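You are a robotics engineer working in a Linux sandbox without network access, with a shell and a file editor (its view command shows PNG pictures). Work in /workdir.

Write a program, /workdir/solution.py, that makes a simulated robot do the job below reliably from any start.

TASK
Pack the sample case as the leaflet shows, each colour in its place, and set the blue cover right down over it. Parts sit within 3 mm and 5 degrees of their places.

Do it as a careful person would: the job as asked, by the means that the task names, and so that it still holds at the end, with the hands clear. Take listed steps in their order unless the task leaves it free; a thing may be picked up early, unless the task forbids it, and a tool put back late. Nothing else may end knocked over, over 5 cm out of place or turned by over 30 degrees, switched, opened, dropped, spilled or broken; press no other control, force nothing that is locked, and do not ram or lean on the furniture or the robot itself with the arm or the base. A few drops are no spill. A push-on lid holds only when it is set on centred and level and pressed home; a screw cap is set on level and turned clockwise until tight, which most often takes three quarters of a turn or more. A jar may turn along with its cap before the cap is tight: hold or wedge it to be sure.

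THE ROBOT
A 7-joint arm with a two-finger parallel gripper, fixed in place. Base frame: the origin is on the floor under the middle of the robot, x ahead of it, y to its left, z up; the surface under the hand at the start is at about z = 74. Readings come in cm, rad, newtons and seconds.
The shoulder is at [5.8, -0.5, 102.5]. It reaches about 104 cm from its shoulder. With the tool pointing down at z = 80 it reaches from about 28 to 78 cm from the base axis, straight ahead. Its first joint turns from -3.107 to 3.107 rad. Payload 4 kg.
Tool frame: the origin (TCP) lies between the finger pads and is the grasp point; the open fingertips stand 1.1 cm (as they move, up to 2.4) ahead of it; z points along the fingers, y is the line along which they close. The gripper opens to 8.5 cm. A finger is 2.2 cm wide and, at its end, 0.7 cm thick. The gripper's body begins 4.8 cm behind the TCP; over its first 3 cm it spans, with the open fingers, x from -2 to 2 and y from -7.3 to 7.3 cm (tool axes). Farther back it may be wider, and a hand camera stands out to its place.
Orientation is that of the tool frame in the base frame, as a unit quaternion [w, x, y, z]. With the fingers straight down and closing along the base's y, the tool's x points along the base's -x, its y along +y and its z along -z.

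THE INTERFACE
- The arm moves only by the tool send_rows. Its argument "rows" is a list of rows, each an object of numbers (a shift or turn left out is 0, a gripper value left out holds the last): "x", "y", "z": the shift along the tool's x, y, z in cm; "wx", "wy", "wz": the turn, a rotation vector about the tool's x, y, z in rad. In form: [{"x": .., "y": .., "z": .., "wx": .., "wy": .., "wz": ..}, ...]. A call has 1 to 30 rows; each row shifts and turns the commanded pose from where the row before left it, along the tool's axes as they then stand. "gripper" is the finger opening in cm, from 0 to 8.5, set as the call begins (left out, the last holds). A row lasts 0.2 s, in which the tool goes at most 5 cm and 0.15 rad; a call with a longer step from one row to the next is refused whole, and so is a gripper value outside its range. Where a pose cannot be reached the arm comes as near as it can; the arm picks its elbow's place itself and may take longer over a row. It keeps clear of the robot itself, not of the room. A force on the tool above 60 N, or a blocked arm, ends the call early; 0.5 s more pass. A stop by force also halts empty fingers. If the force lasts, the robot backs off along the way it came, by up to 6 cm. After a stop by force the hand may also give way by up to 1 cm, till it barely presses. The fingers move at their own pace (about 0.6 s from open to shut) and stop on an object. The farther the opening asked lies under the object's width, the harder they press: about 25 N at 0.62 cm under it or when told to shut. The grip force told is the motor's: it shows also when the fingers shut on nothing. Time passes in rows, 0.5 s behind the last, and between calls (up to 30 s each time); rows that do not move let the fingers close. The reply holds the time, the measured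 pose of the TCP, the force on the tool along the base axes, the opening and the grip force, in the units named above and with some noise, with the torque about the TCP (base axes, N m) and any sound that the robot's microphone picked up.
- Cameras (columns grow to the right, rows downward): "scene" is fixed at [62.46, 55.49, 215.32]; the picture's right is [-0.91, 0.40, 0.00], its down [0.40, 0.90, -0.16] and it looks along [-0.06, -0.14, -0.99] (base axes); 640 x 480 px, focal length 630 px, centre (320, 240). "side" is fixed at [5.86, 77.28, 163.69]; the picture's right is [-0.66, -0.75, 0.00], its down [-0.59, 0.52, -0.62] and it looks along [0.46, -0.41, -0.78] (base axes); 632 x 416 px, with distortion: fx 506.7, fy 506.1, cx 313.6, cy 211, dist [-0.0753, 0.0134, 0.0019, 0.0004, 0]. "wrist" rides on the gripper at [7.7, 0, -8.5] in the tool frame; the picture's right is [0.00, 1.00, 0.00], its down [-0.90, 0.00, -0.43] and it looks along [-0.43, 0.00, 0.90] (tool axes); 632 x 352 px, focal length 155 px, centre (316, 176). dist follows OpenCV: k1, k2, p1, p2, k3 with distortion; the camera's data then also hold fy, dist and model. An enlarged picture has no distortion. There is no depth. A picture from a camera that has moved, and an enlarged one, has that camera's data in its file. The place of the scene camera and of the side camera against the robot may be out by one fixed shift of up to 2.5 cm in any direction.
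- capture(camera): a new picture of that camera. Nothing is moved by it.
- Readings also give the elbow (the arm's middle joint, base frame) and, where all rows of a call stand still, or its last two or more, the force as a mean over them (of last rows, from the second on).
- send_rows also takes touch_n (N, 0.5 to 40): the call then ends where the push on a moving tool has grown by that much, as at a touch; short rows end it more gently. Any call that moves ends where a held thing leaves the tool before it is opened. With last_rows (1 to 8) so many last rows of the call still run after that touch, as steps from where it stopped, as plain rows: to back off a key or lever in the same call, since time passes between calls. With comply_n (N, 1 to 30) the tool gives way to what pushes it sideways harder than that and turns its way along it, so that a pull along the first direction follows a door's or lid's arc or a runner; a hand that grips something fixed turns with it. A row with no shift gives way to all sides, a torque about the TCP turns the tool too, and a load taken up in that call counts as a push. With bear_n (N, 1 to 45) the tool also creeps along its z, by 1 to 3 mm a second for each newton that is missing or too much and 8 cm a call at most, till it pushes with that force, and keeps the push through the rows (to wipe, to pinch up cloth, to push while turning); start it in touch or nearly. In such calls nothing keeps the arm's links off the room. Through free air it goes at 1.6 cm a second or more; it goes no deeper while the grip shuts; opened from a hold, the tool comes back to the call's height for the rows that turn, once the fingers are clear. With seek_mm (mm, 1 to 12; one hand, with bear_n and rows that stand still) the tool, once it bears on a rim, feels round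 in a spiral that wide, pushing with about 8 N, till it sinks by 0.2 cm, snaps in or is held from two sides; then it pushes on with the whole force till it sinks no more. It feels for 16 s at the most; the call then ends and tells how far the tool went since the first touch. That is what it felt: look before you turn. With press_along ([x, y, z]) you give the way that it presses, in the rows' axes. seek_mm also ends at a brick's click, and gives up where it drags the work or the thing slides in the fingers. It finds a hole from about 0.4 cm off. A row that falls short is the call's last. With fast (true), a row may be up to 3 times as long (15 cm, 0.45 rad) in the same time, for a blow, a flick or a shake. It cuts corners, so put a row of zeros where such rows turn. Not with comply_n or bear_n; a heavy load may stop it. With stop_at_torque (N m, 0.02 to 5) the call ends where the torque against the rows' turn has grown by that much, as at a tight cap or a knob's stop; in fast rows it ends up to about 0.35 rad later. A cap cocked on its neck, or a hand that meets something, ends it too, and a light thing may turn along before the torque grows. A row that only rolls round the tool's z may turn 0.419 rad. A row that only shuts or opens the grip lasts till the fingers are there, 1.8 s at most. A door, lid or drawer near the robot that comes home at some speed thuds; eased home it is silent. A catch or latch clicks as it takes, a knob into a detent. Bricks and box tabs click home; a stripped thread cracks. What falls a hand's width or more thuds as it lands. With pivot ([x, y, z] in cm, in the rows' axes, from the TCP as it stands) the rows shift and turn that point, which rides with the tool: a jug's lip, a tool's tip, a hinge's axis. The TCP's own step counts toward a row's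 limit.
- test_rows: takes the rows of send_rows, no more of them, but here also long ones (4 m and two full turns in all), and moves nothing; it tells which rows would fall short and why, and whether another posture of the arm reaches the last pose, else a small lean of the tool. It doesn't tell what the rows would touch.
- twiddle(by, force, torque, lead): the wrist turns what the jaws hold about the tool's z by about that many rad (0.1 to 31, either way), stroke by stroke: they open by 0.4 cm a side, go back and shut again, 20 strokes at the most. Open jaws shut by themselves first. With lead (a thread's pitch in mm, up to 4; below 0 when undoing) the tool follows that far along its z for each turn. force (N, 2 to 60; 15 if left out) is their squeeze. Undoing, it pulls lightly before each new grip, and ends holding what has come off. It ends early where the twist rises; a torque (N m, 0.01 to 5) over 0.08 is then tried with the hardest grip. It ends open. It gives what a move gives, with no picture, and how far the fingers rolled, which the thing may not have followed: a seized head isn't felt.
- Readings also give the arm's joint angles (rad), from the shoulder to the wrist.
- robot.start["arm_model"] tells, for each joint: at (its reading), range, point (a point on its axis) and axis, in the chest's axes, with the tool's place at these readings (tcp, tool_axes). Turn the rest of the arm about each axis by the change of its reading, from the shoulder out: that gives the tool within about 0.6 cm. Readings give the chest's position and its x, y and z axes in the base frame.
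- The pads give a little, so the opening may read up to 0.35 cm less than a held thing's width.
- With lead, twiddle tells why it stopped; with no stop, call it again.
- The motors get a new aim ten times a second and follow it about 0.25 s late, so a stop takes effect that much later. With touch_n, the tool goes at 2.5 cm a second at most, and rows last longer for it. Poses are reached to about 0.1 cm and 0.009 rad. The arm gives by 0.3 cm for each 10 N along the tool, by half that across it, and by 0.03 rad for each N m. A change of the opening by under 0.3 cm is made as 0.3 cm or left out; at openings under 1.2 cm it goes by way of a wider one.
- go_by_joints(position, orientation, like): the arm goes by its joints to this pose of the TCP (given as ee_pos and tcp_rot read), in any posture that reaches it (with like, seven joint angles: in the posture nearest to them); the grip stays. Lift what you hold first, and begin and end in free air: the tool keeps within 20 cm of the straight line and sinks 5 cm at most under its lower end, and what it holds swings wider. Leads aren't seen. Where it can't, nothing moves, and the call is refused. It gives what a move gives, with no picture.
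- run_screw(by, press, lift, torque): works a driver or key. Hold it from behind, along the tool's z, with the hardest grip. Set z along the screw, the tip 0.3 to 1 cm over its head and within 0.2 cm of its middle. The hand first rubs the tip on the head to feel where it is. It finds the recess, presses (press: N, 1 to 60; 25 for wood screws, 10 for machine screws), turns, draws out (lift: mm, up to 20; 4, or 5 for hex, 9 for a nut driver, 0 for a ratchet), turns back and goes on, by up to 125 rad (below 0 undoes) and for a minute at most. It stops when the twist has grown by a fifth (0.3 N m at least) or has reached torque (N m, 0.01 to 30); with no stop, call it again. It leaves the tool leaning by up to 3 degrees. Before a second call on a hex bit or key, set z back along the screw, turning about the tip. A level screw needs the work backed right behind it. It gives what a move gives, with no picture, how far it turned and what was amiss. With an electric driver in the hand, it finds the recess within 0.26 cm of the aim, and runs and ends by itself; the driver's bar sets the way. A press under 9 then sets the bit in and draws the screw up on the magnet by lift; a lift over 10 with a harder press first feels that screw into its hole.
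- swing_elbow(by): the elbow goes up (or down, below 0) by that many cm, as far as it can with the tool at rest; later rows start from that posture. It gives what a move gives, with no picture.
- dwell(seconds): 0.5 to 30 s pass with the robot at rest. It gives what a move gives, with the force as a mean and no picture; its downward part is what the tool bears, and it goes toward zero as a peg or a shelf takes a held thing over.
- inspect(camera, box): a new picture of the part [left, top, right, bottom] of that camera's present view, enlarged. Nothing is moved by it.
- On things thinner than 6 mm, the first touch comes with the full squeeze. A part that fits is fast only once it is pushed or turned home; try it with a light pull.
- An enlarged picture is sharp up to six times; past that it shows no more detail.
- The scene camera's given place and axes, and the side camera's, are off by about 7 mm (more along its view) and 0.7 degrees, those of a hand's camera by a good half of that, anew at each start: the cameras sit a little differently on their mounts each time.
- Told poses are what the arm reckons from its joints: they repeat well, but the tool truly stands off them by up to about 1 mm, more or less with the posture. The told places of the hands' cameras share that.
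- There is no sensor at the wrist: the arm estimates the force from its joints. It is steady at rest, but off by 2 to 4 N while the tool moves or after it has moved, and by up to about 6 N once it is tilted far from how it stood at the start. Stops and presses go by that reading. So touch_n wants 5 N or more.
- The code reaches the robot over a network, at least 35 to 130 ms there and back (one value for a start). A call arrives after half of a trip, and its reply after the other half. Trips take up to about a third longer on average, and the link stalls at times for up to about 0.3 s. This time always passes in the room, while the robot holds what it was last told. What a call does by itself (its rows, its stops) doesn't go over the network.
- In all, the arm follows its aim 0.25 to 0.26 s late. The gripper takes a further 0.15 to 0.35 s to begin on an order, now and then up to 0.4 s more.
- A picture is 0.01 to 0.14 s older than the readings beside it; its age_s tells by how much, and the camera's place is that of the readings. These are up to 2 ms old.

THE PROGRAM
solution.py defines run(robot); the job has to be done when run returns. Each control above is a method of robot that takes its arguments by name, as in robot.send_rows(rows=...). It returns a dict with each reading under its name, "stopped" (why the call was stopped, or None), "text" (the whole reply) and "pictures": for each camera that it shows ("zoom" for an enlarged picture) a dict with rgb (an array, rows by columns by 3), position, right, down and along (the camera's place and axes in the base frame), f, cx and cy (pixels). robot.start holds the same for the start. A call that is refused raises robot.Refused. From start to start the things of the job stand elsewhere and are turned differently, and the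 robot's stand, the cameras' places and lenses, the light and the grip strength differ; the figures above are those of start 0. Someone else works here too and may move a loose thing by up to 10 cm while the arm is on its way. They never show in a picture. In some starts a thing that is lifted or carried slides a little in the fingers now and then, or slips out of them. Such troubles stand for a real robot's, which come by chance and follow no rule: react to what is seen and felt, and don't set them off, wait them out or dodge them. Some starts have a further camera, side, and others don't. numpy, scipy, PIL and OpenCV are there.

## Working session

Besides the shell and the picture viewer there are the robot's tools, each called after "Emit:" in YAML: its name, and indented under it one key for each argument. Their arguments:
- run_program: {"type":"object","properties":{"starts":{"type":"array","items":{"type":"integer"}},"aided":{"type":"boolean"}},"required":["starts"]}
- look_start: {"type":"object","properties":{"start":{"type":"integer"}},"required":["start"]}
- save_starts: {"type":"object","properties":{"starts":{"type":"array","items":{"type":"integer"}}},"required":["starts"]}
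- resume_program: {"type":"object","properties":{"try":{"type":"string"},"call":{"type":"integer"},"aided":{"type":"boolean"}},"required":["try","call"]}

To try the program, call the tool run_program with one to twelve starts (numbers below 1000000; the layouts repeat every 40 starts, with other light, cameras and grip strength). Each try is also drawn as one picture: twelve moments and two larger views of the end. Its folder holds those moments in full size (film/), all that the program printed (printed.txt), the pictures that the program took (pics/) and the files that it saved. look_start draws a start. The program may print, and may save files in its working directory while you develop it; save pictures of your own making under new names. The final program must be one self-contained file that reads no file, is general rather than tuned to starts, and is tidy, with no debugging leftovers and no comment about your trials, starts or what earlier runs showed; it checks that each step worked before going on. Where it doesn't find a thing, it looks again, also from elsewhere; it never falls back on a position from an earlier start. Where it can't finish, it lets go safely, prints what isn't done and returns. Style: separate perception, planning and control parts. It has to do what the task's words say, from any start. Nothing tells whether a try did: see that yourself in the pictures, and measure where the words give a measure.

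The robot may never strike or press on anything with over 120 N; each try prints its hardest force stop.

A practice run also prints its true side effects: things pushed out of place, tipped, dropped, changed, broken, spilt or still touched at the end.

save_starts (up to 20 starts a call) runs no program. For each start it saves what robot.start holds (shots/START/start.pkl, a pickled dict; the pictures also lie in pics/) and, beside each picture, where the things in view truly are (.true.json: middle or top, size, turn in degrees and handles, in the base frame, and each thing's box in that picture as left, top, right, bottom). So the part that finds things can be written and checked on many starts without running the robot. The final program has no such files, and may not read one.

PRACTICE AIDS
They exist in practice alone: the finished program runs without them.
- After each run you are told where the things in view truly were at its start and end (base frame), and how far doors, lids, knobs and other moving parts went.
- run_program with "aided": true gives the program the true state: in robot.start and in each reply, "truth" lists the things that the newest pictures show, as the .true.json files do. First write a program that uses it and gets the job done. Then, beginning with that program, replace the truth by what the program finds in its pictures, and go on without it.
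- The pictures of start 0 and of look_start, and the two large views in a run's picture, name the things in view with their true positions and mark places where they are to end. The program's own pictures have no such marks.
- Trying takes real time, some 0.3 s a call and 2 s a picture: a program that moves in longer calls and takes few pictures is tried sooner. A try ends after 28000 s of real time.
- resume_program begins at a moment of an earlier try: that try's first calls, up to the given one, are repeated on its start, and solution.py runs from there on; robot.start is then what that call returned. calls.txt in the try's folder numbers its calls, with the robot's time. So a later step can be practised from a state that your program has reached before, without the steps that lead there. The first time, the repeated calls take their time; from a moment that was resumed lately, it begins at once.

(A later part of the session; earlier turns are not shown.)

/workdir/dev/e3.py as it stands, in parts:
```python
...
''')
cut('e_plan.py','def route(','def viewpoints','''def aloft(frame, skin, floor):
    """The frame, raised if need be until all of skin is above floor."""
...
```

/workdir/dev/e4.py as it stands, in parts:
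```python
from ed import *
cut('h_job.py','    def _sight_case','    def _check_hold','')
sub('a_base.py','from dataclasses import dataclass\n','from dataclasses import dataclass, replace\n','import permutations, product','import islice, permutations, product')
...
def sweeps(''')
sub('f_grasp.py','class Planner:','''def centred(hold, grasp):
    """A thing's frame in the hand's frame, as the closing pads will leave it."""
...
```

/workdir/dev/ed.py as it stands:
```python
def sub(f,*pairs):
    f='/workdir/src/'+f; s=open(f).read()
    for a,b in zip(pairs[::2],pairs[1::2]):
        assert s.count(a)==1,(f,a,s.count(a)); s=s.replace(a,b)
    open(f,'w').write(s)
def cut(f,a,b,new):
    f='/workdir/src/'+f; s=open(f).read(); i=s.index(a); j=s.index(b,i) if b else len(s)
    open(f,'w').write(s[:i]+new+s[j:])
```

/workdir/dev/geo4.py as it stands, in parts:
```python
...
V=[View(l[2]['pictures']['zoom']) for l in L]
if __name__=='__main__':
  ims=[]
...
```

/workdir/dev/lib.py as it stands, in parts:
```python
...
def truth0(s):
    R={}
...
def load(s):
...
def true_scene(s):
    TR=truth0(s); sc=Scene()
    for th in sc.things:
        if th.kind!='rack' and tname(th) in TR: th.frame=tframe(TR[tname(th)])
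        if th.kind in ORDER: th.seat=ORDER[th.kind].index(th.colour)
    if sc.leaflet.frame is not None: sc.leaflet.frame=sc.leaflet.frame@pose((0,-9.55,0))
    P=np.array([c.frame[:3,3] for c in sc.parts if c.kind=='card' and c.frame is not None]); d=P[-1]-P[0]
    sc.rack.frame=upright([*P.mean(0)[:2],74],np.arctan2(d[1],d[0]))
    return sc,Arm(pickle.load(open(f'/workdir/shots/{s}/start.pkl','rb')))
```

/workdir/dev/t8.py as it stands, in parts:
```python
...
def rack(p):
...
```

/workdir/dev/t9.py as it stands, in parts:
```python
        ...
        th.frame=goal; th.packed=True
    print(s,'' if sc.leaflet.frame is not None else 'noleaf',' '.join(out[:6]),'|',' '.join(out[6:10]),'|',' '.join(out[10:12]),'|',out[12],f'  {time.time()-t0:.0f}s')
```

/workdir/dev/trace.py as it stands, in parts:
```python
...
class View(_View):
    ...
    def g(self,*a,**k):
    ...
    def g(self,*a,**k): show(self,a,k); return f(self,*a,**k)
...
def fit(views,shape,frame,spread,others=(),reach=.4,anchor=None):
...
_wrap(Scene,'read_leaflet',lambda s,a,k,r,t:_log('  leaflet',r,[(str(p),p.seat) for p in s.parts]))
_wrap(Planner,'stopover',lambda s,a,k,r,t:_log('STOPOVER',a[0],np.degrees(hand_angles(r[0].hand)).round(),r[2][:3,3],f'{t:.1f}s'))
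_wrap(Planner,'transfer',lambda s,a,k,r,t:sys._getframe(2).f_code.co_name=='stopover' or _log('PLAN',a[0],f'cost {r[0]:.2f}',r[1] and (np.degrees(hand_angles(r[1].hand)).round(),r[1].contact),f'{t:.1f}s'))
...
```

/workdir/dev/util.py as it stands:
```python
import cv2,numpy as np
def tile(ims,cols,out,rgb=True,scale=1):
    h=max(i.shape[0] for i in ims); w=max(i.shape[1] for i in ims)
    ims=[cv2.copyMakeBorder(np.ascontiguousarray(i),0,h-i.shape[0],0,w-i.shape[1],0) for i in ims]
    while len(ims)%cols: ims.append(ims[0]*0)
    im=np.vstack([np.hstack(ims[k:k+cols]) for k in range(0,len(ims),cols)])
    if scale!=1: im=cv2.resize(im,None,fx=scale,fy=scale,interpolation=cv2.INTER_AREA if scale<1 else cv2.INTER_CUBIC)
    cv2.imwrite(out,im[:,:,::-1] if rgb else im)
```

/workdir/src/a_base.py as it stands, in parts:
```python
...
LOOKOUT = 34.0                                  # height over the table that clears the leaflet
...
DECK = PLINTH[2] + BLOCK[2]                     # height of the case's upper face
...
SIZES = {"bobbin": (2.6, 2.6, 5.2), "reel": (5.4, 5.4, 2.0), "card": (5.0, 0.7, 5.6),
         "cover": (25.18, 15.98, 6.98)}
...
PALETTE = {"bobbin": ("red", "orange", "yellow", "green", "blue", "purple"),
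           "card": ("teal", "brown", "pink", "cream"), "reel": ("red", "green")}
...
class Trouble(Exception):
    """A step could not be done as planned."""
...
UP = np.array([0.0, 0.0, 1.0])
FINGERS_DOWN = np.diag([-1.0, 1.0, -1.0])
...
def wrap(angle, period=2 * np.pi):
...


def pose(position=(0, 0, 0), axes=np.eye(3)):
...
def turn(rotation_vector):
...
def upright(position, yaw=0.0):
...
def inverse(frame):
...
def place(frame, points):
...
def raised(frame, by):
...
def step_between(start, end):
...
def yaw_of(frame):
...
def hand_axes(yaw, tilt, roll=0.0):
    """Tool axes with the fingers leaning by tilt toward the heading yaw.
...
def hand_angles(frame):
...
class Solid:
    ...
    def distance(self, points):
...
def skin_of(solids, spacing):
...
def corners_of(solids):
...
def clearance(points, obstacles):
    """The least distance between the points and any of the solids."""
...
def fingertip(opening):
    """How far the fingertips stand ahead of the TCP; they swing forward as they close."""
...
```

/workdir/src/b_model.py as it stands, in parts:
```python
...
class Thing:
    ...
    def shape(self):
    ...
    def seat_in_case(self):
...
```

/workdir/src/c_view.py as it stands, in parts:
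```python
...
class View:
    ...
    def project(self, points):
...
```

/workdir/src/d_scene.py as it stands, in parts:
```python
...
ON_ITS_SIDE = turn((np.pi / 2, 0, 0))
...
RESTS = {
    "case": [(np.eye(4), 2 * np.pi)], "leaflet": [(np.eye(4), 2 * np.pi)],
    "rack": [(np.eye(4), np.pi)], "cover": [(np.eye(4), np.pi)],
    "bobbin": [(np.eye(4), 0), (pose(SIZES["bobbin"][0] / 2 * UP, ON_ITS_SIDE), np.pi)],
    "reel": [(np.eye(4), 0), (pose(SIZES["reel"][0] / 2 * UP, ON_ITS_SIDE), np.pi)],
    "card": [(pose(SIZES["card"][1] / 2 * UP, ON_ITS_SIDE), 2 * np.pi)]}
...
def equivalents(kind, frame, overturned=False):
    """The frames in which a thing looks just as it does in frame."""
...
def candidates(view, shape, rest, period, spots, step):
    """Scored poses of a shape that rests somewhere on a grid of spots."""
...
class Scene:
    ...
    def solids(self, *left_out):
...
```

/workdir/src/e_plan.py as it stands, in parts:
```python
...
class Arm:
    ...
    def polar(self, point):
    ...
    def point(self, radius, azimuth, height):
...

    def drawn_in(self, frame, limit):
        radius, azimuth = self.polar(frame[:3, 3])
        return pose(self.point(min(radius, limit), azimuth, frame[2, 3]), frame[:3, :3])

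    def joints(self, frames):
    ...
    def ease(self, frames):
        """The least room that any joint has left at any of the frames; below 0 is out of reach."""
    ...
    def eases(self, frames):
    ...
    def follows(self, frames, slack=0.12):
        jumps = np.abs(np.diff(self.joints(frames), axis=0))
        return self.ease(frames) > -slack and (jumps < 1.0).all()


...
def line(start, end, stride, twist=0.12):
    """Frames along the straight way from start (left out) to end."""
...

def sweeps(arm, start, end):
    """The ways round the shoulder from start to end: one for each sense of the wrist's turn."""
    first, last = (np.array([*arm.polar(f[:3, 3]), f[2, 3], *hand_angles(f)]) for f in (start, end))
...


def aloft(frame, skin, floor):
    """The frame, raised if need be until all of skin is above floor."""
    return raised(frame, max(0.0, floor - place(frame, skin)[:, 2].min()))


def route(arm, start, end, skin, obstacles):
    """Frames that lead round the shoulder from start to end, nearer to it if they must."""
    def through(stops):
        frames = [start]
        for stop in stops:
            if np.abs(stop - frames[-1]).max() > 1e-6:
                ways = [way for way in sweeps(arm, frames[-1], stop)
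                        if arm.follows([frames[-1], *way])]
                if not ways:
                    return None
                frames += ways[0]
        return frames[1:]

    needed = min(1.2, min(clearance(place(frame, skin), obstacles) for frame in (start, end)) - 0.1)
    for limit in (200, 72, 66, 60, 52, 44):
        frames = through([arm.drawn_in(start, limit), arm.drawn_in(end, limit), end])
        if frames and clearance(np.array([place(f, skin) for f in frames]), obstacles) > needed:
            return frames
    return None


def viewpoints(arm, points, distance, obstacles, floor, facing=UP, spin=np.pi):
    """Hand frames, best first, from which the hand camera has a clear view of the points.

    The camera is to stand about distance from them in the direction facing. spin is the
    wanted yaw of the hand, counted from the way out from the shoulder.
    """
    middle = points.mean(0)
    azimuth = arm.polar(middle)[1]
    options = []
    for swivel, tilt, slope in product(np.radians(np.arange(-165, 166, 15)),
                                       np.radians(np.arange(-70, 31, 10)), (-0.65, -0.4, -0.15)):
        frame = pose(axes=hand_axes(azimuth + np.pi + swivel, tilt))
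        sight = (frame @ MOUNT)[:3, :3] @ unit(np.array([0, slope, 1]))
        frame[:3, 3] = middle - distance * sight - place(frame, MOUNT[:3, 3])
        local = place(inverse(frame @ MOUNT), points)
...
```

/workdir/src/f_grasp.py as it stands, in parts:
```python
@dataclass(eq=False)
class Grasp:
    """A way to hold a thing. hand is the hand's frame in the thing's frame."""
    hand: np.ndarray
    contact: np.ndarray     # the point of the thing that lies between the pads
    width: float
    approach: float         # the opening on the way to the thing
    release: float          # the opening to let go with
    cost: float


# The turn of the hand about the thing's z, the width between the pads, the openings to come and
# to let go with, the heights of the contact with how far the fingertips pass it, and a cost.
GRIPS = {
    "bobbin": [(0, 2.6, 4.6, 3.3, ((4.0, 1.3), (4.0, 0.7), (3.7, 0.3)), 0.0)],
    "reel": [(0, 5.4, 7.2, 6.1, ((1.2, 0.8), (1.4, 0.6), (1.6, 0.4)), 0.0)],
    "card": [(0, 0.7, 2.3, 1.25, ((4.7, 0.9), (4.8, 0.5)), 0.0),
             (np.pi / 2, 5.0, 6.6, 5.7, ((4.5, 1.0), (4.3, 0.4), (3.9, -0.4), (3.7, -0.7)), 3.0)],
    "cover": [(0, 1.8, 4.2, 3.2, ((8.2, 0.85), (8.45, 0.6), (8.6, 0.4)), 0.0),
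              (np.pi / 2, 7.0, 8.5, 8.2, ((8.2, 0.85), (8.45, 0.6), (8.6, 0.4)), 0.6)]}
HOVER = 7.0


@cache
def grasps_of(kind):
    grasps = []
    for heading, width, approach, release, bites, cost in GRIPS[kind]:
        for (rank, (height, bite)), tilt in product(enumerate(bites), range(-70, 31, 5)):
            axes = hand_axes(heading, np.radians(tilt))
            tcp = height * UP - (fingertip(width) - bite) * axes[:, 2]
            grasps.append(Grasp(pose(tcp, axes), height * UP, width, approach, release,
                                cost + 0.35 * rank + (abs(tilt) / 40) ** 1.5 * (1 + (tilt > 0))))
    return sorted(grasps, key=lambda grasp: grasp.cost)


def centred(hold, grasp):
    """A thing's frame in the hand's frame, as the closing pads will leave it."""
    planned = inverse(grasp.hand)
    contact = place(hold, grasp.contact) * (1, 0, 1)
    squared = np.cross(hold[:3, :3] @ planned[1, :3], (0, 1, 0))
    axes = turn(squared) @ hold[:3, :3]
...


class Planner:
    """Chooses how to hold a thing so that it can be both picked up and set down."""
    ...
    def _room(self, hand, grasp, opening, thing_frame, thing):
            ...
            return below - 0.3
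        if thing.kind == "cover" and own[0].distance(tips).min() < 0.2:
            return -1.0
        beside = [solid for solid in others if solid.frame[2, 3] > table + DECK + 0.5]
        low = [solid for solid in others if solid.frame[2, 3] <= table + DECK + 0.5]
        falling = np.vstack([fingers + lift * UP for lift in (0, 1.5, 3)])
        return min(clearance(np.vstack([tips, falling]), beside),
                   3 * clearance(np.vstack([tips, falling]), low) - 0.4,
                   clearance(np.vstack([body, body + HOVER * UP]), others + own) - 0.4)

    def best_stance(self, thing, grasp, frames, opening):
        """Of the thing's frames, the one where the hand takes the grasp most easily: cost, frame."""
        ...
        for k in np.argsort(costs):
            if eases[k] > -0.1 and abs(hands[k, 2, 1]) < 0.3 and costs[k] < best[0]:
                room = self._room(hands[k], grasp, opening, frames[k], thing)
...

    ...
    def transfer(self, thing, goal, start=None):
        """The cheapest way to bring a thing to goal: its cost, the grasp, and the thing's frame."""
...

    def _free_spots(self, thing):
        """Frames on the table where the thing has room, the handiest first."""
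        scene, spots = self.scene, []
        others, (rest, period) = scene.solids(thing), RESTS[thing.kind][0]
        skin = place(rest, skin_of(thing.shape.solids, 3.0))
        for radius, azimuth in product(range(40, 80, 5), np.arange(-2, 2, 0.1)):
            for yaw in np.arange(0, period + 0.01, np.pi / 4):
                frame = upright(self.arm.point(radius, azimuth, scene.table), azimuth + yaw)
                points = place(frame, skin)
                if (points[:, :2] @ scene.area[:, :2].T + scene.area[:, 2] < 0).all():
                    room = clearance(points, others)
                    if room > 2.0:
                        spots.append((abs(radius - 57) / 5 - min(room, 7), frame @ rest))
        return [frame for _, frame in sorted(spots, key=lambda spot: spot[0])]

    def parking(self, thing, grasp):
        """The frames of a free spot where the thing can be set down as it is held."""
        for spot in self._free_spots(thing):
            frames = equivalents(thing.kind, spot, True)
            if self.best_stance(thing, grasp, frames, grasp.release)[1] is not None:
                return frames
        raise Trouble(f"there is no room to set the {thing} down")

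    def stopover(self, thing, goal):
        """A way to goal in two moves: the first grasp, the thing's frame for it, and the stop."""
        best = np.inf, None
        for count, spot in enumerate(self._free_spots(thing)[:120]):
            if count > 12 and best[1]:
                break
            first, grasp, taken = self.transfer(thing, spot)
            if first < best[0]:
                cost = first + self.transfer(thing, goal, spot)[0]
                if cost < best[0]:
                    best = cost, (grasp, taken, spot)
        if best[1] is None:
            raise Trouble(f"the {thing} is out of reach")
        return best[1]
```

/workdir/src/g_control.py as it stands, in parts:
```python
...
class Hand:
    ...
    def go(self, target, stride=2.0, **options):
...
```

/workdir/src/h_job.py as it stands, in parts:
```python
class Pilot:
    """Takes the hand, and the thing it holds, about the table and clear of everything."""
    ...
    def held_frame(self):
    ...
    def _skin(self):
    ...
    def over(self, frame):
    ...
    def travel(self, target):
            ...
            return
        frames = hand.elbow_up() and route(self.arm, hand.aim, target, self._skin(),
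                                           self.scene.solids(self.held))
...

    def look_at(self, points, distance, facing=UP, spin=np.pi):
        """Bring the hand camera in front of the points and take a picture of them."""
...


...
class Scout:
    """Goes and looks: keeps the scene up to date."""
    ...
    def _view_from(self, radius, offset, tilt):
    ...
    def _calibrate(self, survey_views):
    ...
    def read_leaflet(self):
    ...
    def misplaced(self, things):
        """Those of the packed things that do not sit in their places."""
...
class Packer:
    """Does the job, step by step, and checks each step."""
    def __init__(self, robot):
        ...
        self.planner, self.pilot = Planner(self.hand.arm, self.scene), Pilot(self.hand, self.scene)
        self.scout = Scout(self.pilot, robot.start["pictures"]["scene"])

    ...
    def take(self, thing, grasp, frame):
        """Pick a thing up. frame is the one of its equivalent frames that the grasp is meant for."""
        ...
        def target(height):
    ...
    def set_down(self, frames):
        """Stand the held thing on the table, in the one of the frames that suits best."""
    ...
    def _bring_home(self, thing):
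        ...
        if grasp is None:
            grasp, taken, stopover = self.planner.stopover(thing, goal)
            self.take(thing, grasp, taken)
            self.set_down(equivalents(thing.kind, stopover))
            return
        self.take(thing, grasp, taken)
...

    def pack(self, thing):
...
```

```bash
cd /workdir && sed -n '/PLAN orange/,/out of reach/p' runs/015_start0/trace.txt | head -30 | cut -c1-220; echo; sed -n '/READ_LEAF/,$p' runs/015_start1/trace.txt | head -24 | cut -c1-200; grep -n "search leaflet" runs/015_start1/trace.txt
```

```text
PLAN orange bobbin cost 0.29 (array([ 0., -0.,  0.]), array([0., 0., 4.])) 0.4s
TAKE orange bobbin
    #129 t213.0 rows 1 {'gripper': 4.6} at [54.26 31.2  85.65] err [-0.012 -0.009 -0.014  0.002 -0.002 -0.003] F [-0.3 -0.4 -0.3] w 4.56 
    #131 t215.7 rows 10  at [30.89 32.29 85.41] err [ 0.004 -0.006  0.008  0.001 -0.001  0.004] F [ 0.4  1.  -0.4] w 4.56 
  picture 33 zoom 2.2
  confirm orange bobbin sup 0.86 view 1.00 col 0.99 [ 0.052  0.061 -0.001  0.    -0.    -0.066] truth-err [-0.087 -0.082  0.057] tilt 0
    #133 t216.6 rows 1  at [30.9  32.26 85.39] err [-0.011  0.045 -0.015  0.001 -0.001 -0.001] F [-0.1 -0.2 -0.2] w 4.56 
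    #134 t218.6 rows 7 {'touch_n': 12} at [30.96 32.25 82.11] err [ 0.049  0.035 -0.081  0.001 -0.001 -0.001] F [0.7 0.6 1.4] w 4.56 
    #135 t221.4 rows 11 {'touch_n': 10} at [30.87 32.24 79.11] err [-0.041  0.025 -0.     0.001 -0.001 -0.001] F [-1.2 -0.4  0.9] w 4.56 
    #136 t223.3 rows 1 {'gripper': 0.0} at [30.87 32.24 79.12] err [-0.024  0.015  0.01   0.    -0.    -0.001] F [-1.1 -0.4  0.9] w 2.6 
  picture 34 zoom 5.4
  in_hand orange bobbin sup 1.00 view 0.78 col 0.80 [ 0.023  0.017  0.     0.001 -0.003  0.   ] truth-err [-0.13  -0.076  0.071] tilt 0 0.0s
    #138 t226.1 rows 10  at [30.9  32.2  89.88] err [ 0.006 -0.025  0.041  0.    -0.     0.001] F [-1.1 -0.1  0. ] w 2.6 
INSERT case
    #140 t227.6 rows 10  at [41.62 33.36 89.73] err [-16.3     3.047  -0.105   0.001   0.007   0.402] F [-1.2  0.  -0.6] w 0.0 stopped in row 4: the held thing left the tool; the commanded pose is  heard: thud
TROUBLE stopped in row 4: the held thing left the tool; the commanded pose is now the measured one
_RECOVER
LET_GO
    #142 t230.3 rows 1 {'gripper': 3.3} at [41.63 33.35 89.76] err [ 0.01 -0.01  0.03 -0.   -0.   -0.  ] F [-2.  -0.9  0.9] w 3.28 
    #143 t231.9 rows 5  at [41.59 33.34 92.23] err [-0.03  -0.02   0.013  0.001 -0.002 -0.   ] F [ 0.6 -1.3  1.1] w 3.28 
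FIND_AGAIN orange bobbin
    #145 t233.3 rows 3  at [37.47 29.38 95.51] err [ 0.053 -0.026  0.005  0.    -0.     0.006] F [0.1 1.7 1.1] w 3.28 
  picture 35 zoom 2.1
  search orange bobbin sup 0.95 view 1.00 col 0.90 truth-err [-0.051  0.014  0.067] tilt 90 0.1s
PLAN orange bobbin cost inf None 0.1s
TROUBLE the orange bobbin is out of reach
PLAN orange bobbin cost inf None 0.1s
TROUBLE the orange bobbin is out of reach
PLAN orange bobbin cost inf None 0.1s
TROUBLE the orange bobbin is out of reach

READ_LEAFLET
    #33 t80.7 rows 8  at [ 61.63  24.98 104.83] err [ 0.017 -0.056 -3.146  0.    -0.001  0.001] F [-0.4 -0.2 -1.8] w 8.53 
TROUBLE the arm fell short
Traceback (most recent call last):
  File "solution.py", line 1885, in run
    try: _run(_Robot(robot))
         ~~~~^^^^^^^^^^^^^^^
  File "solution.py", line 1811, in run
    packer.work()
    ~~~~~~~~~~~^^
  File "solution.py", line 1799, in work
    self.scout.read_leaflet()
    ~~~~~~~~~~~~~~~~~~~~~~~^^
  File "solution.py", line 1840, in g
    def g(self,*a,**k): show(self,a,k); return f(self,*a,**k)
                                               ~^^^^^^^^^^^^^
  File "solution.py", line 1576, in read_leaflet
    views = [self.pilot.look_at(place(sheet, rectangle((40, 21), (0, -2, 0))), distance,
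             ~~~~~~~~~~~~~~~~~~^^^^^^^^^^^^^^^^^^^^^^^^^^^^^^^^^^^^^^^^^^^^^^^^^^^^^^^^^
  File "solution.py", line 1506, in look_at
    self.travel(frame)
    ~~~~~~~~~~~^^^^^^^
12:  search leaflet sup 0.97 view 0.76 col 0.97  1.1s
35:  search leaflet sup 0.95 view 0.76 col 0.97  0.5s
```

View /workdir/runs/015_start0/film.png

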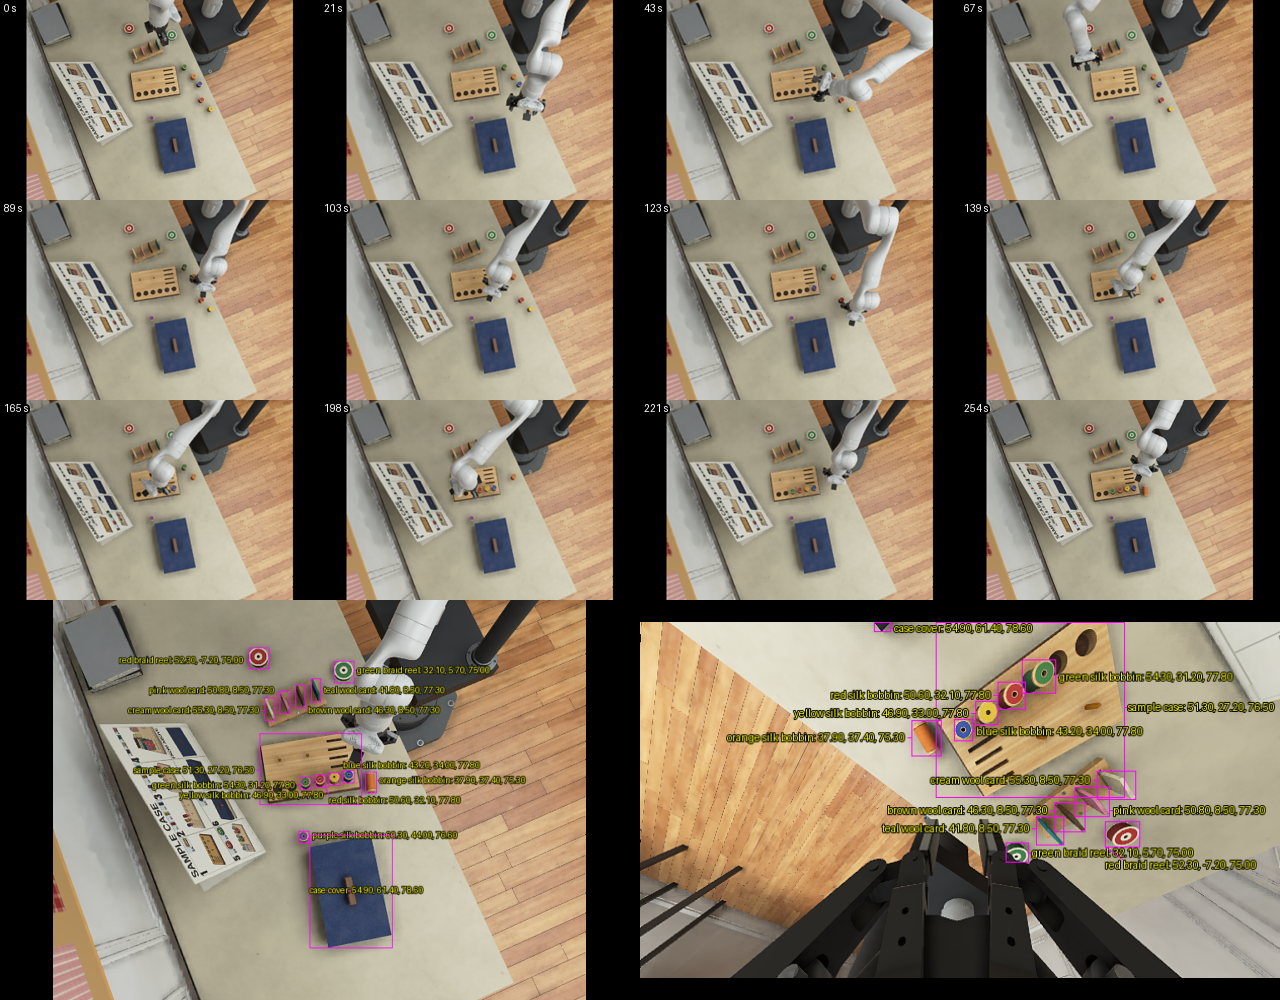

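```bash
cd /workdir && cat > dev/p1.py <<'EOF'
from ed import *
cut('e_plan.py','def sweeps(','def viewpoints(','''def aloft(frame, skin, floor):
    """The frame, raised if need be until all of skin is above floor."""
    return raised(frame, max(0.0, floor - frame[2, 3] - (skin @ frame[2, :3]).min()))


def sweeps(arm, start, end):
    """The ways round the shoulder from start to end: one for each sense of the wrist's turn."""
    first, last = (np.array([*arm.polar(f[:3, 3]), f[2, 3], *hand_angles(f)]) for f in (start, end))
    change = last - first
    change[3] = wrap(change[3])
    for spin in (change[3], change[3] - np.copysign(2 * np.pi, change[3])):
        change[3] = spin
        length = np.linalg.norm([change[0], change[1] * max(first[0], last[0]), change[2]])
        count = int(np.ceil(max(length / 3.0, np.linalg.norm(change[3:]) / 0.11, 1)))
        states = [first + change * i / count for i in range(1, count + 1)]
        yield [pose(arm.point(*state[:3]), hand_axes(*state[3:])) for state in states]


def routes(arm, start, end, skin, obstacles, floor):
    """Lists of frames that lead round the shoulder from start to end, with skin above floor.

    The direct way comes first, then those nearer to the shoulder, then those with the hand upright.
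    """
    floor = min(floor, place(start, skin)[:, 2].min())

    def detour(frame, limit, levelled):
        if levelled:
            frame = pose(frame[:3, 3], hand_axes(hand_angles(frame)[0], 0))
        return aloft(arm.drawn_in(frame, limit, 36 if levelled else 0), skin, floor)

    def through(stops):
        frames = [start]
        for stop in stops:
            if np.abs(stop - frames[-1]).max() > 1e-6:
                ways = ([aloft(frame, skin, floor) for frame in way]
                        for way in sweeps(arm, frames[-1], stop))
                way = next((way for way in ways if arm.follows([frames[-1], *way])), None)
                if way is None:
                    return None
                frames += way
        return frames[1:]

    needed = min(1.2, min(clearance(place(frame, skin), obstacles) for frame in (start, end)) - 0.2)
    radius = max(arm.polar(frame[:3, 3])[0] for frame in (start, end))
    for levelled, limit in product((False, True), (200, 72, 66, 60, 52, 44)):
        if limit == 200 or limit < radius:
            frames = through([detour(start, limit, levelled), detour(end, limit, levelled), end])
            if frames and clearance(np.array([place(f, skin) for f in frames]), obstacles) > needed:
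                yield frames


''')
sub('e_plan.py','''    def drawn_in(self, frame, limit):
        radius, azimuth = self.polar(frame[:3, 3])
        return pose(self.point(min(radius, limit), azimuth, frame[2, 3]), frame[:3, :3])
''','''    def drawn_in(self, frame, most, least=0.0):
        radius, azimuth = self.polar(frame[:3, 3])
        return pose(self.point(np.clip(radius, least, most), azimuth, frame[2, 3]), frame[:3, :3])
''')
cut('h_job.py','        frames = hand.elbow_up() and route(','    def look_at(','''        if hand.elbow_up():
            for frames in islice(routes(self.arm, hand.aim, target, self._skin(),
                                        self.scene.solids(self.held), self.floor()), 5):
                if hand.can_follow(frames):
                    hand.follow(frames + [target])
                    return
        lookout = self.scene.table + LOOKOUT
        for lift in (1.0, 0.7, 0.4):
            stop = raised(hand.aim, lift * max(0.0, lookout - hand.aim[2, 3]))
            frames = line(hand.aim, self.arm.drawn_in(stop, 62), 2.0)
            if hand.can_follow(frames):
                hand.follow(frames)
                break
        stops = [self.arm.drawn_in(raised(target, lift * max(0.0, lookout - target[2, 3])), 62)
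                 for lift in (1.0, 0.7, 0.4)]
        hand.swing_to(next((stop for stop in stops if self.arm.ease(stop) > 0), stops[-1]))
        hand.go(target)

''')
cut('f_grasp.py','# The turn of the hand about','def centred','''@dataclass
class Grip:
    """A family of grasps with the pads on the same two faces of a thing."""
    axes: np.ndarray        # the turn from the thing's frame to one where the pads close along y
    width: float
    approach: float
    release: float
    bites: tuple            # heights of the contact, each with how far the fingertips pass it
    tilts: range = range(-70, 31, 5)
    cost: float = 0.0


ACROSS, EDGEWAYS, END_TO_END = np.eye(3), turn(np.pi / 2 * UP), ON_ITS_SIDE
ALL_ROUND, FROM_THE_SIDE = range(-180, 180, 15), range(-120, -74, 15)
HANDLE_BITES = ((8.2, 0.85), (8.45, 0.6), (8.6, 0.4))
# The dearer grips are for things that have fallen over.
GRIPS = {
    "bobbin": [Grip(ACROSS, 2.6, 4.6, 3.3, ((4.0, 1.3), (4.0, 0.7), (3.7, 0.3))),
               Grip(ACROSS, 2.5, 3.8, 3.6, ((2.6, 0.9), (2.6, 0.4)), FROM_THE_SIDE, 4.0),
               Grip(END_TO_END, 5.2, 6.6, 6.2, ((2.6, 0.9), (2.6, 0.3)), range(1), 5.0)],
    "reel": [Grip(ACROSS, 5.4, 7.2, 6.1, ((1.2, 0.8), (1.4, 0.6), (1.6, 0.4)))],
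    "card": [Grip(ACROSS, 0.7, 2.3, 1.25, ((4.7, 0.9), (4.8, 0.5))),
             Grip(EDGEWAYS, 5.0, 6.6, 5.7, ((4.5, 1.0), (4.3, 0.4), (3.9, -0.4), (3.7, -0.7)),
                  cost=3.0),
             Grip(EDGEWAYS, 5.0, 6.4, 5.9, ((3.3, 0.6), (3.3, 0.1)), ALL_ROUND, 8.0),
             Grip(END_TO_END, 5.6, 7.0, 6.5, ((2.8, 0.6), (2.8, 0.1)), ALL_ROUND, 9.0)],
    "cover": [Grip(ACROSS, 1.8, 4.2, 3.2, HANDLE_BITES),
              Grip(EDGEWAYS, 7.0, 8.5, 8.2, HANDLE_BITES, cost=0.6)]}
HOVER = 7.0


@cache
def grasps_of(kind):
    grasps = []
    for grip in GRIPS[kind]:
        for (rank, (height, bite)), tilt in product(enumerate(grip.bites), grip.tilts):
            axes = grip.axes @ hand_axes(0, np.radians(tilt))
            tcp = height * UP - (fingertip(grip.width) - bite) * axes[:, 2]
            slant = (abs(tilt) / 40) ** 1.5 * (1 + (tilt > 0)) if grip.tilts is Grip.tilts else 0
            grasps.append(Grasp(pose(tcp, axes), height * UP, grip.width, grip.approach,
                                grip.release, grip.cost + 0.35 * rank + slant))
    return sorted(grasps, key=lambda grasp: grasp.cost)


''')
sub('f_grasp.py','''        if thing.kind == "cover" and own[0].distance(tips).min() < 0.2:
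            return -1.0
''','''        falling = np.vstack([fingers + lift * UP for lift in (0, 1.5, 3)])
        if (thing.kind == "cover" and own[0].distance(tips).min() < 0.2
                or clearance(falling, own) < 0.1):
            return -1.0
''','''        falling = np.vstack([fingers + lift * UP for lift in (0, 1.5, 3)])
        return min(''','''        return min(''','abs(hands[k, 2, 1]) < 0.3','abs(hands[k, 2, 1]) < 0.65')
cut('f_grasp.py','    def _free_spots(',None,'''    def _free_spots(self, thing):
        """Frames on the table where the thing has room: the handiest few, well apart."""
        scene, spots = self.scene, []
        others = scene.solids(thing)
        for rest, period in RESTS[thing.kind][:1 if thing.kind == "reel" else None]:
            skin = place(rest, skin_of(thing.shape.solids, 3.0))
            yaws = np.arange(0, max(period, 0.1), np.pi / 6)
            for radius, azimuth in product(range(40, 80, 5), np.arange(-2, 2, 0.1)):
                for yaw in yaws:
                    frame = upright(self.arm.point(radius, azimuth, scene.table), azimuth + yaw)
                    points = place(frame, skin)
                    if (points[:, :2] @ scene.area[:, :2].T + scene.area[:, 2] < 0).all():
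                        room = clearance(points, others)
                        if room > 2.0:
                            spots.append((abs(radius - 57) / 5 - min(room, 8), frame @ rest))
        picked = []
        for _, frame in sorted(spots, key=lambda spot: spot[0]):
            if len(picked) < 90 and all(np.abs(frame - other)[:3, 3].max() > 7
                                        or np.abs(frame - other)[:3, :3].max() > 0.3
                                        for other in picked):
                picked.append(frame)
        return picked

    def parking(self, thing, grasp):
        """The frames of a free spot where the thing can be set down as it is held."""
        for spot in self._free_spots(thing):
            frames = equivalents(thing.kind, spot, True)
            if self.best_stance(thing, grasp, frames, grasp.release)[1] is not None:
                return frames
        raise Trouble(f"there is no room to set the {thing} down")

    def stopover(self, thing, goal=None):
        """A way to a free spot from which goal can be reached: grasp, thing's frame, and spot."""
        starts, best = equivalents(thing.kind, thing.frame, True), (np.inf, None)
        takings = [(grasp, *self.best_stance(thing, grasp, starts, grasp.approach))
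                   for grasp in grasps_of(thing.kind)]
        takings = sorted((t for t in takings if t[2] is not None), key=lambda t: t[0].cost + t[1])
        for count, spot in enumerate(self._free_spots(thing) if takings else []):
            if count > 12 and best[1]:
                break
            frames = equivalents(thing.kind, spot, True)
            for grasp, taking, taken in takings:
                cost = grasp.cost + taking + self.best_stance(thing, grasp, frames, grasp.release)[0]
                if cost < best[0]:
                    cost += 0 if goal is None else self.transfer(thing, goal, spot)[0]
                    best = min(best, (cost, (grasp, taken, frames)), key=lambda way: way[0])
                    break
        if best[1] is None:
            raise Trouble(f"the {thing} is out of reach")
        return best[1]


''')
sub('h_job.py','''            grasp, taken, stopover = self.planner.stopover(thing, goal)
            self.take(thing, grasp, taken)
            self.set_down(equivalents(thing.kind, stopover))
''','''            grasp, taken, frames = self.planner.stopover(thing, goal)
            self.take(thing, grasp, taken)
            self.set_down(frames)
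''')
EOF
cd dev && python3 p1.py && sed -i 's/r\[2\]\[:3,3\],f/r[2][0][:3,3],f/' trace.py && cat > mock.py <<'EOF'
# whole job on true layouts with a perfect arm and no pictures
from lib import *
import lib
class MHand(Hand):
    def __init__(s,arm,start): s.arm=arm; s.aim=pose(start['ee_pos'],FINGERS_DOWN); s.op=8.5; s.window=None; s.notes=[]; s.rows=0; s.P=None
    frame=property(lambda s:s.aim); opening=property(lambda s:s.op)
    def elbow_up(s): return s.rows>0
    def can_follow(s,f): return s.arm.ease(f)>-.15
    def follow(s,f,**k):
        st=np.array([step_between(a,b) for a,b in zip([s.aim,*f],f)])
        if np.linalg.norm(st[:,:3],axis=1).max()>5 or np.linalg.norm(st[:,3:],axis=1).max()>.15: s.notes.append('LONG')
        if s.arm.ease(f)<-.15: s.notes.append(f'ease{s.arm.ease(f):.2f}:{sys._getframe(1).f_code.co_name}:{sys._getframe(2).f_code.co_name}')
        s.aim=f[-1]; s.rows+=len(f)
    def feel(s,t,*a): s.follow(line(s.aim,t,1)); return False
    def grip(s,o): s.op=o
    def wait(s,t): pass
    def swing_to(s,t):
        if s.rows: s.notes.append('swing:'+sys._getframe(2).f_code.co_name)
        s.aim=t; s.rows+=1
    def picture(s,*a,**k): return None
def mock(s):
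    sc,arm=true_scene(s); st=pickle.load(open(f'/workdir/shots/{s}/start.pkl','rb'))
    P=Packer.__new__(Packer); P.scene=sc; P.hand=MHand(arm,st); P.planner=Planner(arm,sc); P.pilot=Pilot(P.hand,sc); P.scout=Scout(P.pilot,st['pictures']['scene'])
    for t in sc.parts:
        if t.frame is None: t.frame=upright((-50,-50,74)); t.lost=True
    sc.area=ConvexHull(corners_of(sc.solids(*[t for t in sc.parts if hasattr(t,'lost')]))[:,:2]).equations
    sc.confirm=sc.search=sc.seated=sc.read_leaflet=lambda *a,**k:True; sc.share_in_view=lambda *a:0
    def ch(*a): P.hand.op=P.pilot.grasp.width; P.pilot.held.frame=P.pilot.held_frame()
    P._check_hold=ch
    return P
def ordered(sc): return sorted(sc.parts,key=lambda p:(list(PALETTE).index(p.kind),p.seat))
if __name__=='__main__':
  for s in map(int,sys.argv[1:]):
    P=mock(s); sc=P.scene; t0=time.time()
    try:
        for st in P.scout.SURVEY: P.scout._view_from(*st)
        lib.calibrate=lambda *a:(np.zeros(6),sc.case.frame,0)
        P.scout._calibrate([]); P.scout.read_leaflet()
        for p in ordered(sc):
            if not hasattr(p,'lost'): P.pack(p)
        P.scout.misplaced(sc.parts); P.pack(sc.cover)
        for st in P.scout.SURVEY+P.scout.WIDER: P.scout._view_from(*st)
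    except Trouble as e: print('FAILED',e)
    print(s,P.hand.rows,P.hand.notes,f'{time.time()-t0:.0f}s',flush=True)
EOF
(OMP_NUM_THREADS=1 python3 mock.py $(seq 0 19) > out/m0.txt 2>&1 &  OMP_NUM_THREADS=1 python3 mock.py $(seq 20 39) > out/m1.txt 2>&1; wait); cat out/m0.txt out/m1.txt | cut -c1-200 | uniq | head -70
```

```text
Traceback (most recent call last):
  File "/workdir/dev/mock.py", line 38, in <module>
    P.scout._calibrate([]); P.scout.read_leaflet()
                            ~~~~~~~~~~~~~~~~~~~~^^
  File "/workdir/src/h_job.py", line 130, in read_leaflet
    sheet = self.scene.leaflet.frame @ SHEET_ON_EASEL
            ~~~~~~~~~~~~~~~~~~~~~~~~~^~~~~~~~~~~~~~~~
ValueError: matmul: Input operand 0 does not have enough dimensions (has 0, gufunc core with signature (n?,k),(k,m?)->(n?,m?) requires 1)
Traceback (most recent call last):
  File "/workdir/dev/mock.py", line 38, in <module>
    P.scout._calibrate([]); P.scout.read_leaflet()
                            ~~~~~~~~~~~~~~~~~~~~^^
  File "/workdir/src/h_job.py", line 130, in read_leaflet
    sheet = self.scene.leaflet.frame @ SHEET_ON_EASEL
            ~~~~~~~~~~~~~~~~~~~~~~~~~^~~~~~~~~~~~~~~~
ValueError: matmul: Input operand 0 does not have enough dimensions (has 0, gufunc core with signature (n?,k),(k,m?)->(n?,m?) requires 1)
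```

```bash
cd /workdir/dev && cat t9.py; python3 -c "
from lib import *
for s in range(40):
    T=truth0(s); print(s,len(T),'leaflet' in T,end='; ')
"; ls /workdir/shots/0/pics; grep -n leaflet t8.py | head
```

```text
from lib import *
for s in range(40):
    sc,arm=true_scene(s); pl=Planner(arm,sc); out=[]; t0=time.time()
    for th in sorted(sc.parts,key=lambda t:(list(PALETTE).index(t.kind),t.seat))+[sc.cover]:
        goal=sc.case.frame@th.seat_in_case()
        if th.frame is None: out.append('?'); th.frame=goal; continue
        if th is sc.cover: sc.things=[t for t in sc.things if not t.packed]
        c,g,a,b=pl.transfer(th,goal)
        out.append('XX' if g is None else f"{round(np.degrees(hand_angles(g.hand)[1]))}{'e' if abs(g.hand[0,1])>.5 else ''}"+(f'({c:.0f})' if c>2.5 else ''))
        th.frame=goal; th.packed=True
    print(s,'' if sc.leaflet.frame is not None else 'noleaf',' '.join(out[:6]),'|',' '.join(out[6:10]),'|',' '.join(out[10:12]),'|',out[12],f'  {time.time()-t0:.0f}s')
0 14 False; 1 14 False; 2 14 False; 3 14 False; 4 14 False; 5 14 False; 6 14 False; 7 14 False; 8 14 False; 9 14 False; 10 14 False; 11 14 False; 12 14 False; 13 14 False; 14 14 False; 15 14 False; 16 14 False; 17 14 False; 18 14 False; 19 15 True; 20 14 False; 21 14 False; 22 14 False; 23 15 True; 24 14 False; 25 14 False; 26 14 False; 27 14 False; 28 14 False; 29 14 False; 30 14 False; 31 14 False; 32 14 False; 33 15 True; 34 14 False; 35 14 False; 36 14 False; 37 14 False; 38 14 False; 39 14 False; 000_scene.json
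000_scene.png
000_scene.true.json
000_side.json
000_side.png
000_side.true.json
000_wrist.json
000_wrist.png
000_wrist.true.json
```

```bash
cd /workdir/dev && cat > leaf.py <<'EOF'
from lib import *
R={}
for s in range(40):
    st=pickle.load(open(f'/workdir/shots/{s}/start.pkl','rb')); v=View(st['pictures']['scene']); sc,_=true_scene(s); c=sc.case.frame[:3,3]
    t=np.arange(-60,60,.8); spots=np.dstack([*np.meshgrid(c[0]+20+t,c[1]+t),np.full((len(t),)*2,74.)])
    C=sorted(candidates(v,sc.leaflet.shape,np.eye(4),2*np.pi,spots,.8),key=lambda e:-e[0])[:4]
    F=[fit([v],sc.leaflet.shape,f,(2,2,1,.02,.02,.2),(),1.5) for _,f in C]; b=max(F,key=lambda r:r.merit)
    R[s]=upright([*b.frame[:2,3],74],yaw_of(b.frame)); print(s,(b.frame[:2,3]-c[:2]).round(),round(np.degrees(yaw_of(b.frame))),round(b.merit,2),end=' | ')
pickle.dump(R,open('leaflets.pkl','wb'))
EOF
python3 leaf.py
```

```text
0 [24. -6.] -81 0.95 | 1 [33. -4.] -88 0.98 | 2 [21.  4.] -92 0.96 | 3 [19.  5.] -87 0.96 | 4 [23.  8.] -86 0.88 | 5 [14.  5.] -92 0.95 | 6 [24. 10.] -96 0.95 | 7 [ 19. -12.] -87 0.87 | 8 [14.  1.] -84 0.96 | 9 [24.  8.] -81 0.96 | 10 [33. -4.] -100 0.94 | 11 [29. 16.] -98 0.97 | 12 [24.  7.] -83 0.96 | 13 [28. -6.] -88 0.92 | 14 [27. -2.] -93 0.72 | 15 [23. -2.] -94 0.97 | 16 [ 26. -11.] -81 0.87 | 17 [21. -2.] -101 0.97 | 18 [25. -5.] -93 0.87 | 19 [26.  4.] -99 0.97 | 20 [28.  7.] -98 0.98 | 21 [16.  8.] -93 0.97 | 22 [30. -9.] -85 0.99 | 23 [ 19. -12.] -90 0.94 | 24 [ 15. -10.] -93 0.98 | 25 [22. -3.] -99 0.96 | 26 [ 19. -15.] -94 0.95 | 27 [20. -1.] -79 0.74 | 28 [12. -6.] -91 0.98 | 29 [26. -2.] -97 0.95 | 30 [20.  9.] -88 0.95 | 31 [14. 25.] -50 0.96 | 32 [17. -7.] -81 0.96 | 33 [21.  2.] -79 0.88 | 34 [27.  8.] -106 0.97 | 35 [17.  5.] -88 0.72 | 36 [31. 13.] -97 0.98 | 37 [26.  2.]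 -93 0.81 | 38 [ 18. -17.] -94 0.97 | 39 [ 21. -14.] -85 0.97 | 
```

```bash
cd /workdir/dev && sed -i "s|    if sc.leaflet.frame is not None: sc.leaflet.frame=sc.leaflet.frame@pose((0,-9.55,0))|    sc.leaflet.frame=pickle.load(open('/workdir/dev/leaflets.pkl','rb'))[s]|" lib.py && cat > mockall.sh <<'EOF'
cd /workdir/dev; (OMP_NUM_THREADS=1 python3 ${1:-mock.py} $(seq 0 19) > out/m0.txt 2>&1 &  OMP_NUM_THREADS=1 python3 ${1:-mock.py} $(seq 20 39) > out/m1.txt 2>&1; wait); cat out/m0.txt out/m1.txt | cut -c1-200 | uniq | head -${2:-70}
EOF
bash mockall.sh
```

```text
0 1217 ['swing:_view_from'] 8s
1 1278 ['swing:_view_from'] 7s
2 1239 ['swing:_view_from'] 8s
3 1243 ['swing:_view_from'] 8s
4 1373 ['swing:_view_from'] 8s
5 1336 ['swing:_view_from'] 7s
6 1364 ['swing:_view_from'] 9s
7 1440 ['swing:_view_from'] 9s
8 1263 ['swing:_view_from'] 8s
9 1237 ['swing:_view_from'] 9s
10 1388 ['swing:_view_from'] 8s
11 1392 ['swing:_view_from'] 8s
12 1325 ['swing:_view_from'] 8s
13 1213 ['swing:_view_from'] 7s
14 1211 ['swing:_view_from'] 7s
15 1262 [] 8s
16 1192 ['swing:_view_from'] 7s
17 1264 ['swing:_view_from'] 6s
18 1460 ['swing:_view_from'] 7s
19 1366 [] 7s
20 1115 ['swing:_view_from'] 7s
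21 1393 ['swing:_view_from'] 8s
22 1333 ['swing:_view_from'] 7s
23 1155 ['swing:_view_from'] 8s
24 1172 [] 8s
25 1307 ['swing:_view_from'] 7s
26 1230 ['swing:_view_from', 'swing:_approach'] 8s
27 1219 ['swing:_view_from'] 8s
28 1347 ['swing:_view_from', 'ease-0.16:rise:take', 'swing:_approach'] 10s
29 1268 ['swing:_view_from'] 8s
30 1342 ['swing:_view_from'] 8s
31 1203 ['swing:_view_from'] 6s
32 1396 ['swing:_view_from'] 10s
33 1243 ['swing:_view_from'] 8s
34 1166 ['swing:_view_from'] 7s
35 1242 ['swing:_view_from'] 7s
36 1432 ['swing:_view_from'] 9s
37 1199 [] 5s
38 1345 ['swing:_view_from'] 7s
39 1138 ['swing:_view_from'] 5s
```

```bash
cd /workdir/dev && cat > t11.py <<'EOF'
import mock,lib
from mock import *
tr=Pilot.travel
def travel(s,t):
    a=s.hand.aim; n=len(s.hand.notes); tr(s,t)
    if len(s.hand.notes)>n:
        d=lambda f:(np.round(s.arm.polar(f[:3,3]),2),f[2,3].round(1),np.degrees(hand_angles(f)).round(),s.arm.joints(f)[0].round(2))
        print(s.held,s.hand.notes[n:],'\n  ',*d(a),'\n  ',*d(s.over(t)))
        if s.held: print('  clear',[round(clearance(place(f,s._skin()),s.scene.solids(s.held)),2) for f in (a,s.over(t))])
Pilot.travel=travel
for s in (26,28):
    P=mock(s); sc=P.scene
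    for st in P.scout.SURVEY: P.scout._view_from(*st)
    for p in ordered(sc):
        if not hasattr(p,'lost'): P.pack(p)
    P.pack(sc.cover)
    for st in P.scout.SURVEY+P.scout.WIDER: P.scout._view_from(*st)
EOF
python3 t11.py
```

```text
None ['swing:travel'] 
   [43.35  1.18] 104.9 [ 0. -0.  0.] [1.18 0.3  0.   1.48 0.   1.36 1.96] 
   [40.    0.92] 108.0 [-127.   -0.    0.] [ 0.92  0.21  0.    1.51  0.    1.42 -0.  ]
cover ['swing:travel'] 
   [94.99  0.71] 92.4 [-123.  -50.    0.] [ 0.62  1.35  0.    0.2  -0.4   0.8   0.53] 
   [43.77  0.61] 92.4 [-97. -50.   0.] [ 0.04  0.46  0.    2.21 -1.33  0.89  2.52]
  clear [np.float64(8.6), np.float64(8.31)]
None ['swing:travel'] 
   [40.18  0.29] 102.8 [ 0. -0.  0.] [0.29 0.25 0.   1.63 0.   1.26 2.85] 
   [40.    0.86] 108.0 [-131.   -0.    0.] [ 0.86  0.21  0.    1.51  0.    1.42 -0.  ]
cover ['swing:travel'] 
   [90.08  0.67] 92.0 [-110.  -45.    0.] [ 0.51  1.34  0.    0.17 -0.56  1.06  0.85] 
   [50.27  0.48] 92.0 [172. -45.   0.] [ 0.85  0.45  0.    2.14  1.49  0.64 -2.29]
  clear [10.0, np.float64(9.63)]
```

```bash
cd /workdir/dev && cat > p1.py <<'EOF'
from ed import *
sub('e_plan.py','''        return self.ease(frames) > -slack and (jumps < 1.0).all()''','''        eases = self.eases(frames)
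        return eases.min() > min(-slack, eases[0] - 0.01, eases[-1] - 0.01) and (jumps < 1.0).all()''')
sub('f_grasp.py','HOVER = 7.0','HOVER = 9.0')
EOF
python3 p1.py; cat > t12.py <<'EOF'
import mock,lib
from mock import *
for s in map(int,sys.argv[1:]):
    rng=np.random.default_rng(s); P=mock(s); sc=P.scene; out=[]; P.scout._view_from(*P.scout.SURVEY[0]); P.hand.notes=[]
    parts=[p for p in ordered(sc)]; pick={*rng.choice(6,2,replace=False),*(6+rng.choice(4,2,replace=False)),10+rng.integers(2)}
    tk=P.take; log=[]
    P.take=lambda t,g,f:(log.append(f'{g.cost:.0f}'),tk(t,g,f))
    for i,p in enumerate(parts):
        goal=sc.case.frame@p.seat_in_case()
        if i in pick and not hasattr(p,'lost'):
            while 1:
                xy=(p.frame[:2,3]+rng.random()*(goal[:2,3]-p.frame[:2,3]))+rng.normal(0,3,2)
                l=place(inverse(sc.case.frame),[*xy,74]); deck=abs(l[0])<11.5 and abs(l[1])<7
                rest=RESTS[p.kind][0 if p.kind=='reel' else -1][0]
                f=upright([*xy,74+DECK*deck],rng.random()*6.28)@pose((0,SIZES[p.kind][2]/2*(p.kind!='reel'),0))@rest
                c=clearance(place(f,skin_of(p.shape.solids,.5))+.1*UP,sc.solids(p))
                if c>0.02: break
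            p.frame=f; log.clear(); t0=time.time()
            import io,contextlib
            try:
                with contextlib.redirect_stdout(io.StringIO()) as o: P.pack(p)
                out.append(f"{p.kind[0]}{'D' if deck else ''}:{'+'.join(log)}"+(f'({time.time()-t0:.0f}s)' if time.time()-t0>8 else '')+('!' if o.getvalue() else ''))
            except Trouble as e: out.append(f"{p.kind[0]}{'D' if deck else ''}:FAIL[{i},{'+'.join(log)},{l[:2].round()}]"); P.pilot.held=None
        p.frame=goal; p.packed=True
    print(s,*out,P.hand.notes or '',flush=True)
EOF
time bash mockall.sh t12.py
```

```text
Still running in the background as job /tmp/bash_jobs.1000/db616e336293 (pid 3149).
```

```bash
cd /workdir/dev && python3 - <<'EOF'
from lib import *
ims=[]
for s in range(0,40,2):
    T=json.load(open(f'/workdir/shots/{s}/pics/000_scene.true.json')); st=pickle.load(open(f'/workdir/shots/{s}/start.pkl','rb')); v=View(st['pictures']['scene']); sc,_=true_scene(s)
    u=v.project(sc.rack.frame[:3,3]).astype(int); im=np.pad(st['pictures']['scene']['rgb'],((80,80),(80,80),(0,0)))[u[1]+20:u[1]+140,u[0]:u[0]+160]
    ims.append(cv2.resize(im,None,fx=2,fy=2,interpolation=cv2.INTER_CUBIC))
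tile(ims,5,'/workdir/dev/out/a.png')
EOF
cat out/m0.txt out/m1.txt
```

```text
0 bD:2 bD:2 cD:FAIL[6,,[-8. -1.]] cD:FAIL[7,,[ 0. -7.]] r:0 
1 bD:2 b:2 cD:FAIL[6,,[-8. -2.]] cD:FAIL[8,,[-5. -6.]] r:0 
2 b:4+3 bD:5+3 cD:5 cD:5 r:0 
3 b:4+3 b:2 cD:9+6 c:6 r:0 
4 bD:5+3 bD:3 cD:FAIL[7,,[10.  0.]] cD:FAIL[9,,[10. -0.]] r:0 
5 b:2 b:2 cD:FAIL[7,,[11. -0.]] cD:6 rD:0 
6 b:4+3 b:2 c:FAIL[7,,[16.  1.]] cD:FAIL[9,,[ 5. -6.]] r:0 
7 b:4+3 bD:3 cD:FAIL[8,,[-2. -6.]] cD:FAIL[9,,[-4. -7.]] r:0 
8 bD:3 bD:3 cD:6 cD:5 r:0 
9 bD:2 b:2 cD:FAIL[6,,[10. -7.]] cD:FAIL[9,,[ 9. -7.]] rD:0 
20 b:2 b:2 c:FAIL[7,,[-14. -10.]] c:FAIL[9,,[-11. -14.]] r:0 
21 b:5+3 bD:3 cD:5 cD:FAIL[9,,[ 8. -7.]] r:0 
22 b:3 b:2 cD:6 c:6 r:0 
23 b:2 bD:3 c:FAIL[7,,[-18.  -2.]] c:FAIL[9,,[-19.  -3.]] r:0 
24 b:2 b:2 cD:FAIL[7,,[-6. -3.]] c:FAIL[9,,[-17.  -4.]] r:0 
25 b:2 b:FAIL[2,,[  5. -10.]] cD:8+6 cD:9+6 r:0 
26 bD:2 bD:2 c:6 cD:8+6 r:1 
27 bD:2 b:2 cD:FAIL[6,,[-10.  -0.]] c:FAIL[9,,[-16. -10.]] r:0 
28 b:2 b:4+3 c:FAIL[8,8+6+6+6+6+6,[  9. -13.]] cD:FAIL[9,,[-2. -6.]] r:0 
29 b:3 b:2 cD:FAIL[6,,[-11.  -1.]] cD:FAIL[7,,[-2.  0.]] r:0 
30 bD:2 b:2 cD:FAIL[7,,[-5. -3.]] c:FAIL[9,,[ -4. -14.]] rD:0 
31 b:4+3+0(8s) b:2+0 cD:FAIL[6,8+6+6+6+6+6,[-7. -0.]] cD:6 r:0 
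32 bD:2 bD:2 cD:FAIL[7,,[-5. -2.]] cD:FAIL[9,,[ 9. -7.]] r:0 
33 b:3+0 b:5+3 cD:FAIL[7,,[-5. -2.]] cD:FAIL[9,,[-2. -0.]] r:0 
34 b:4+3 bD:1 cD:9+6 cD:6 r:0 
```

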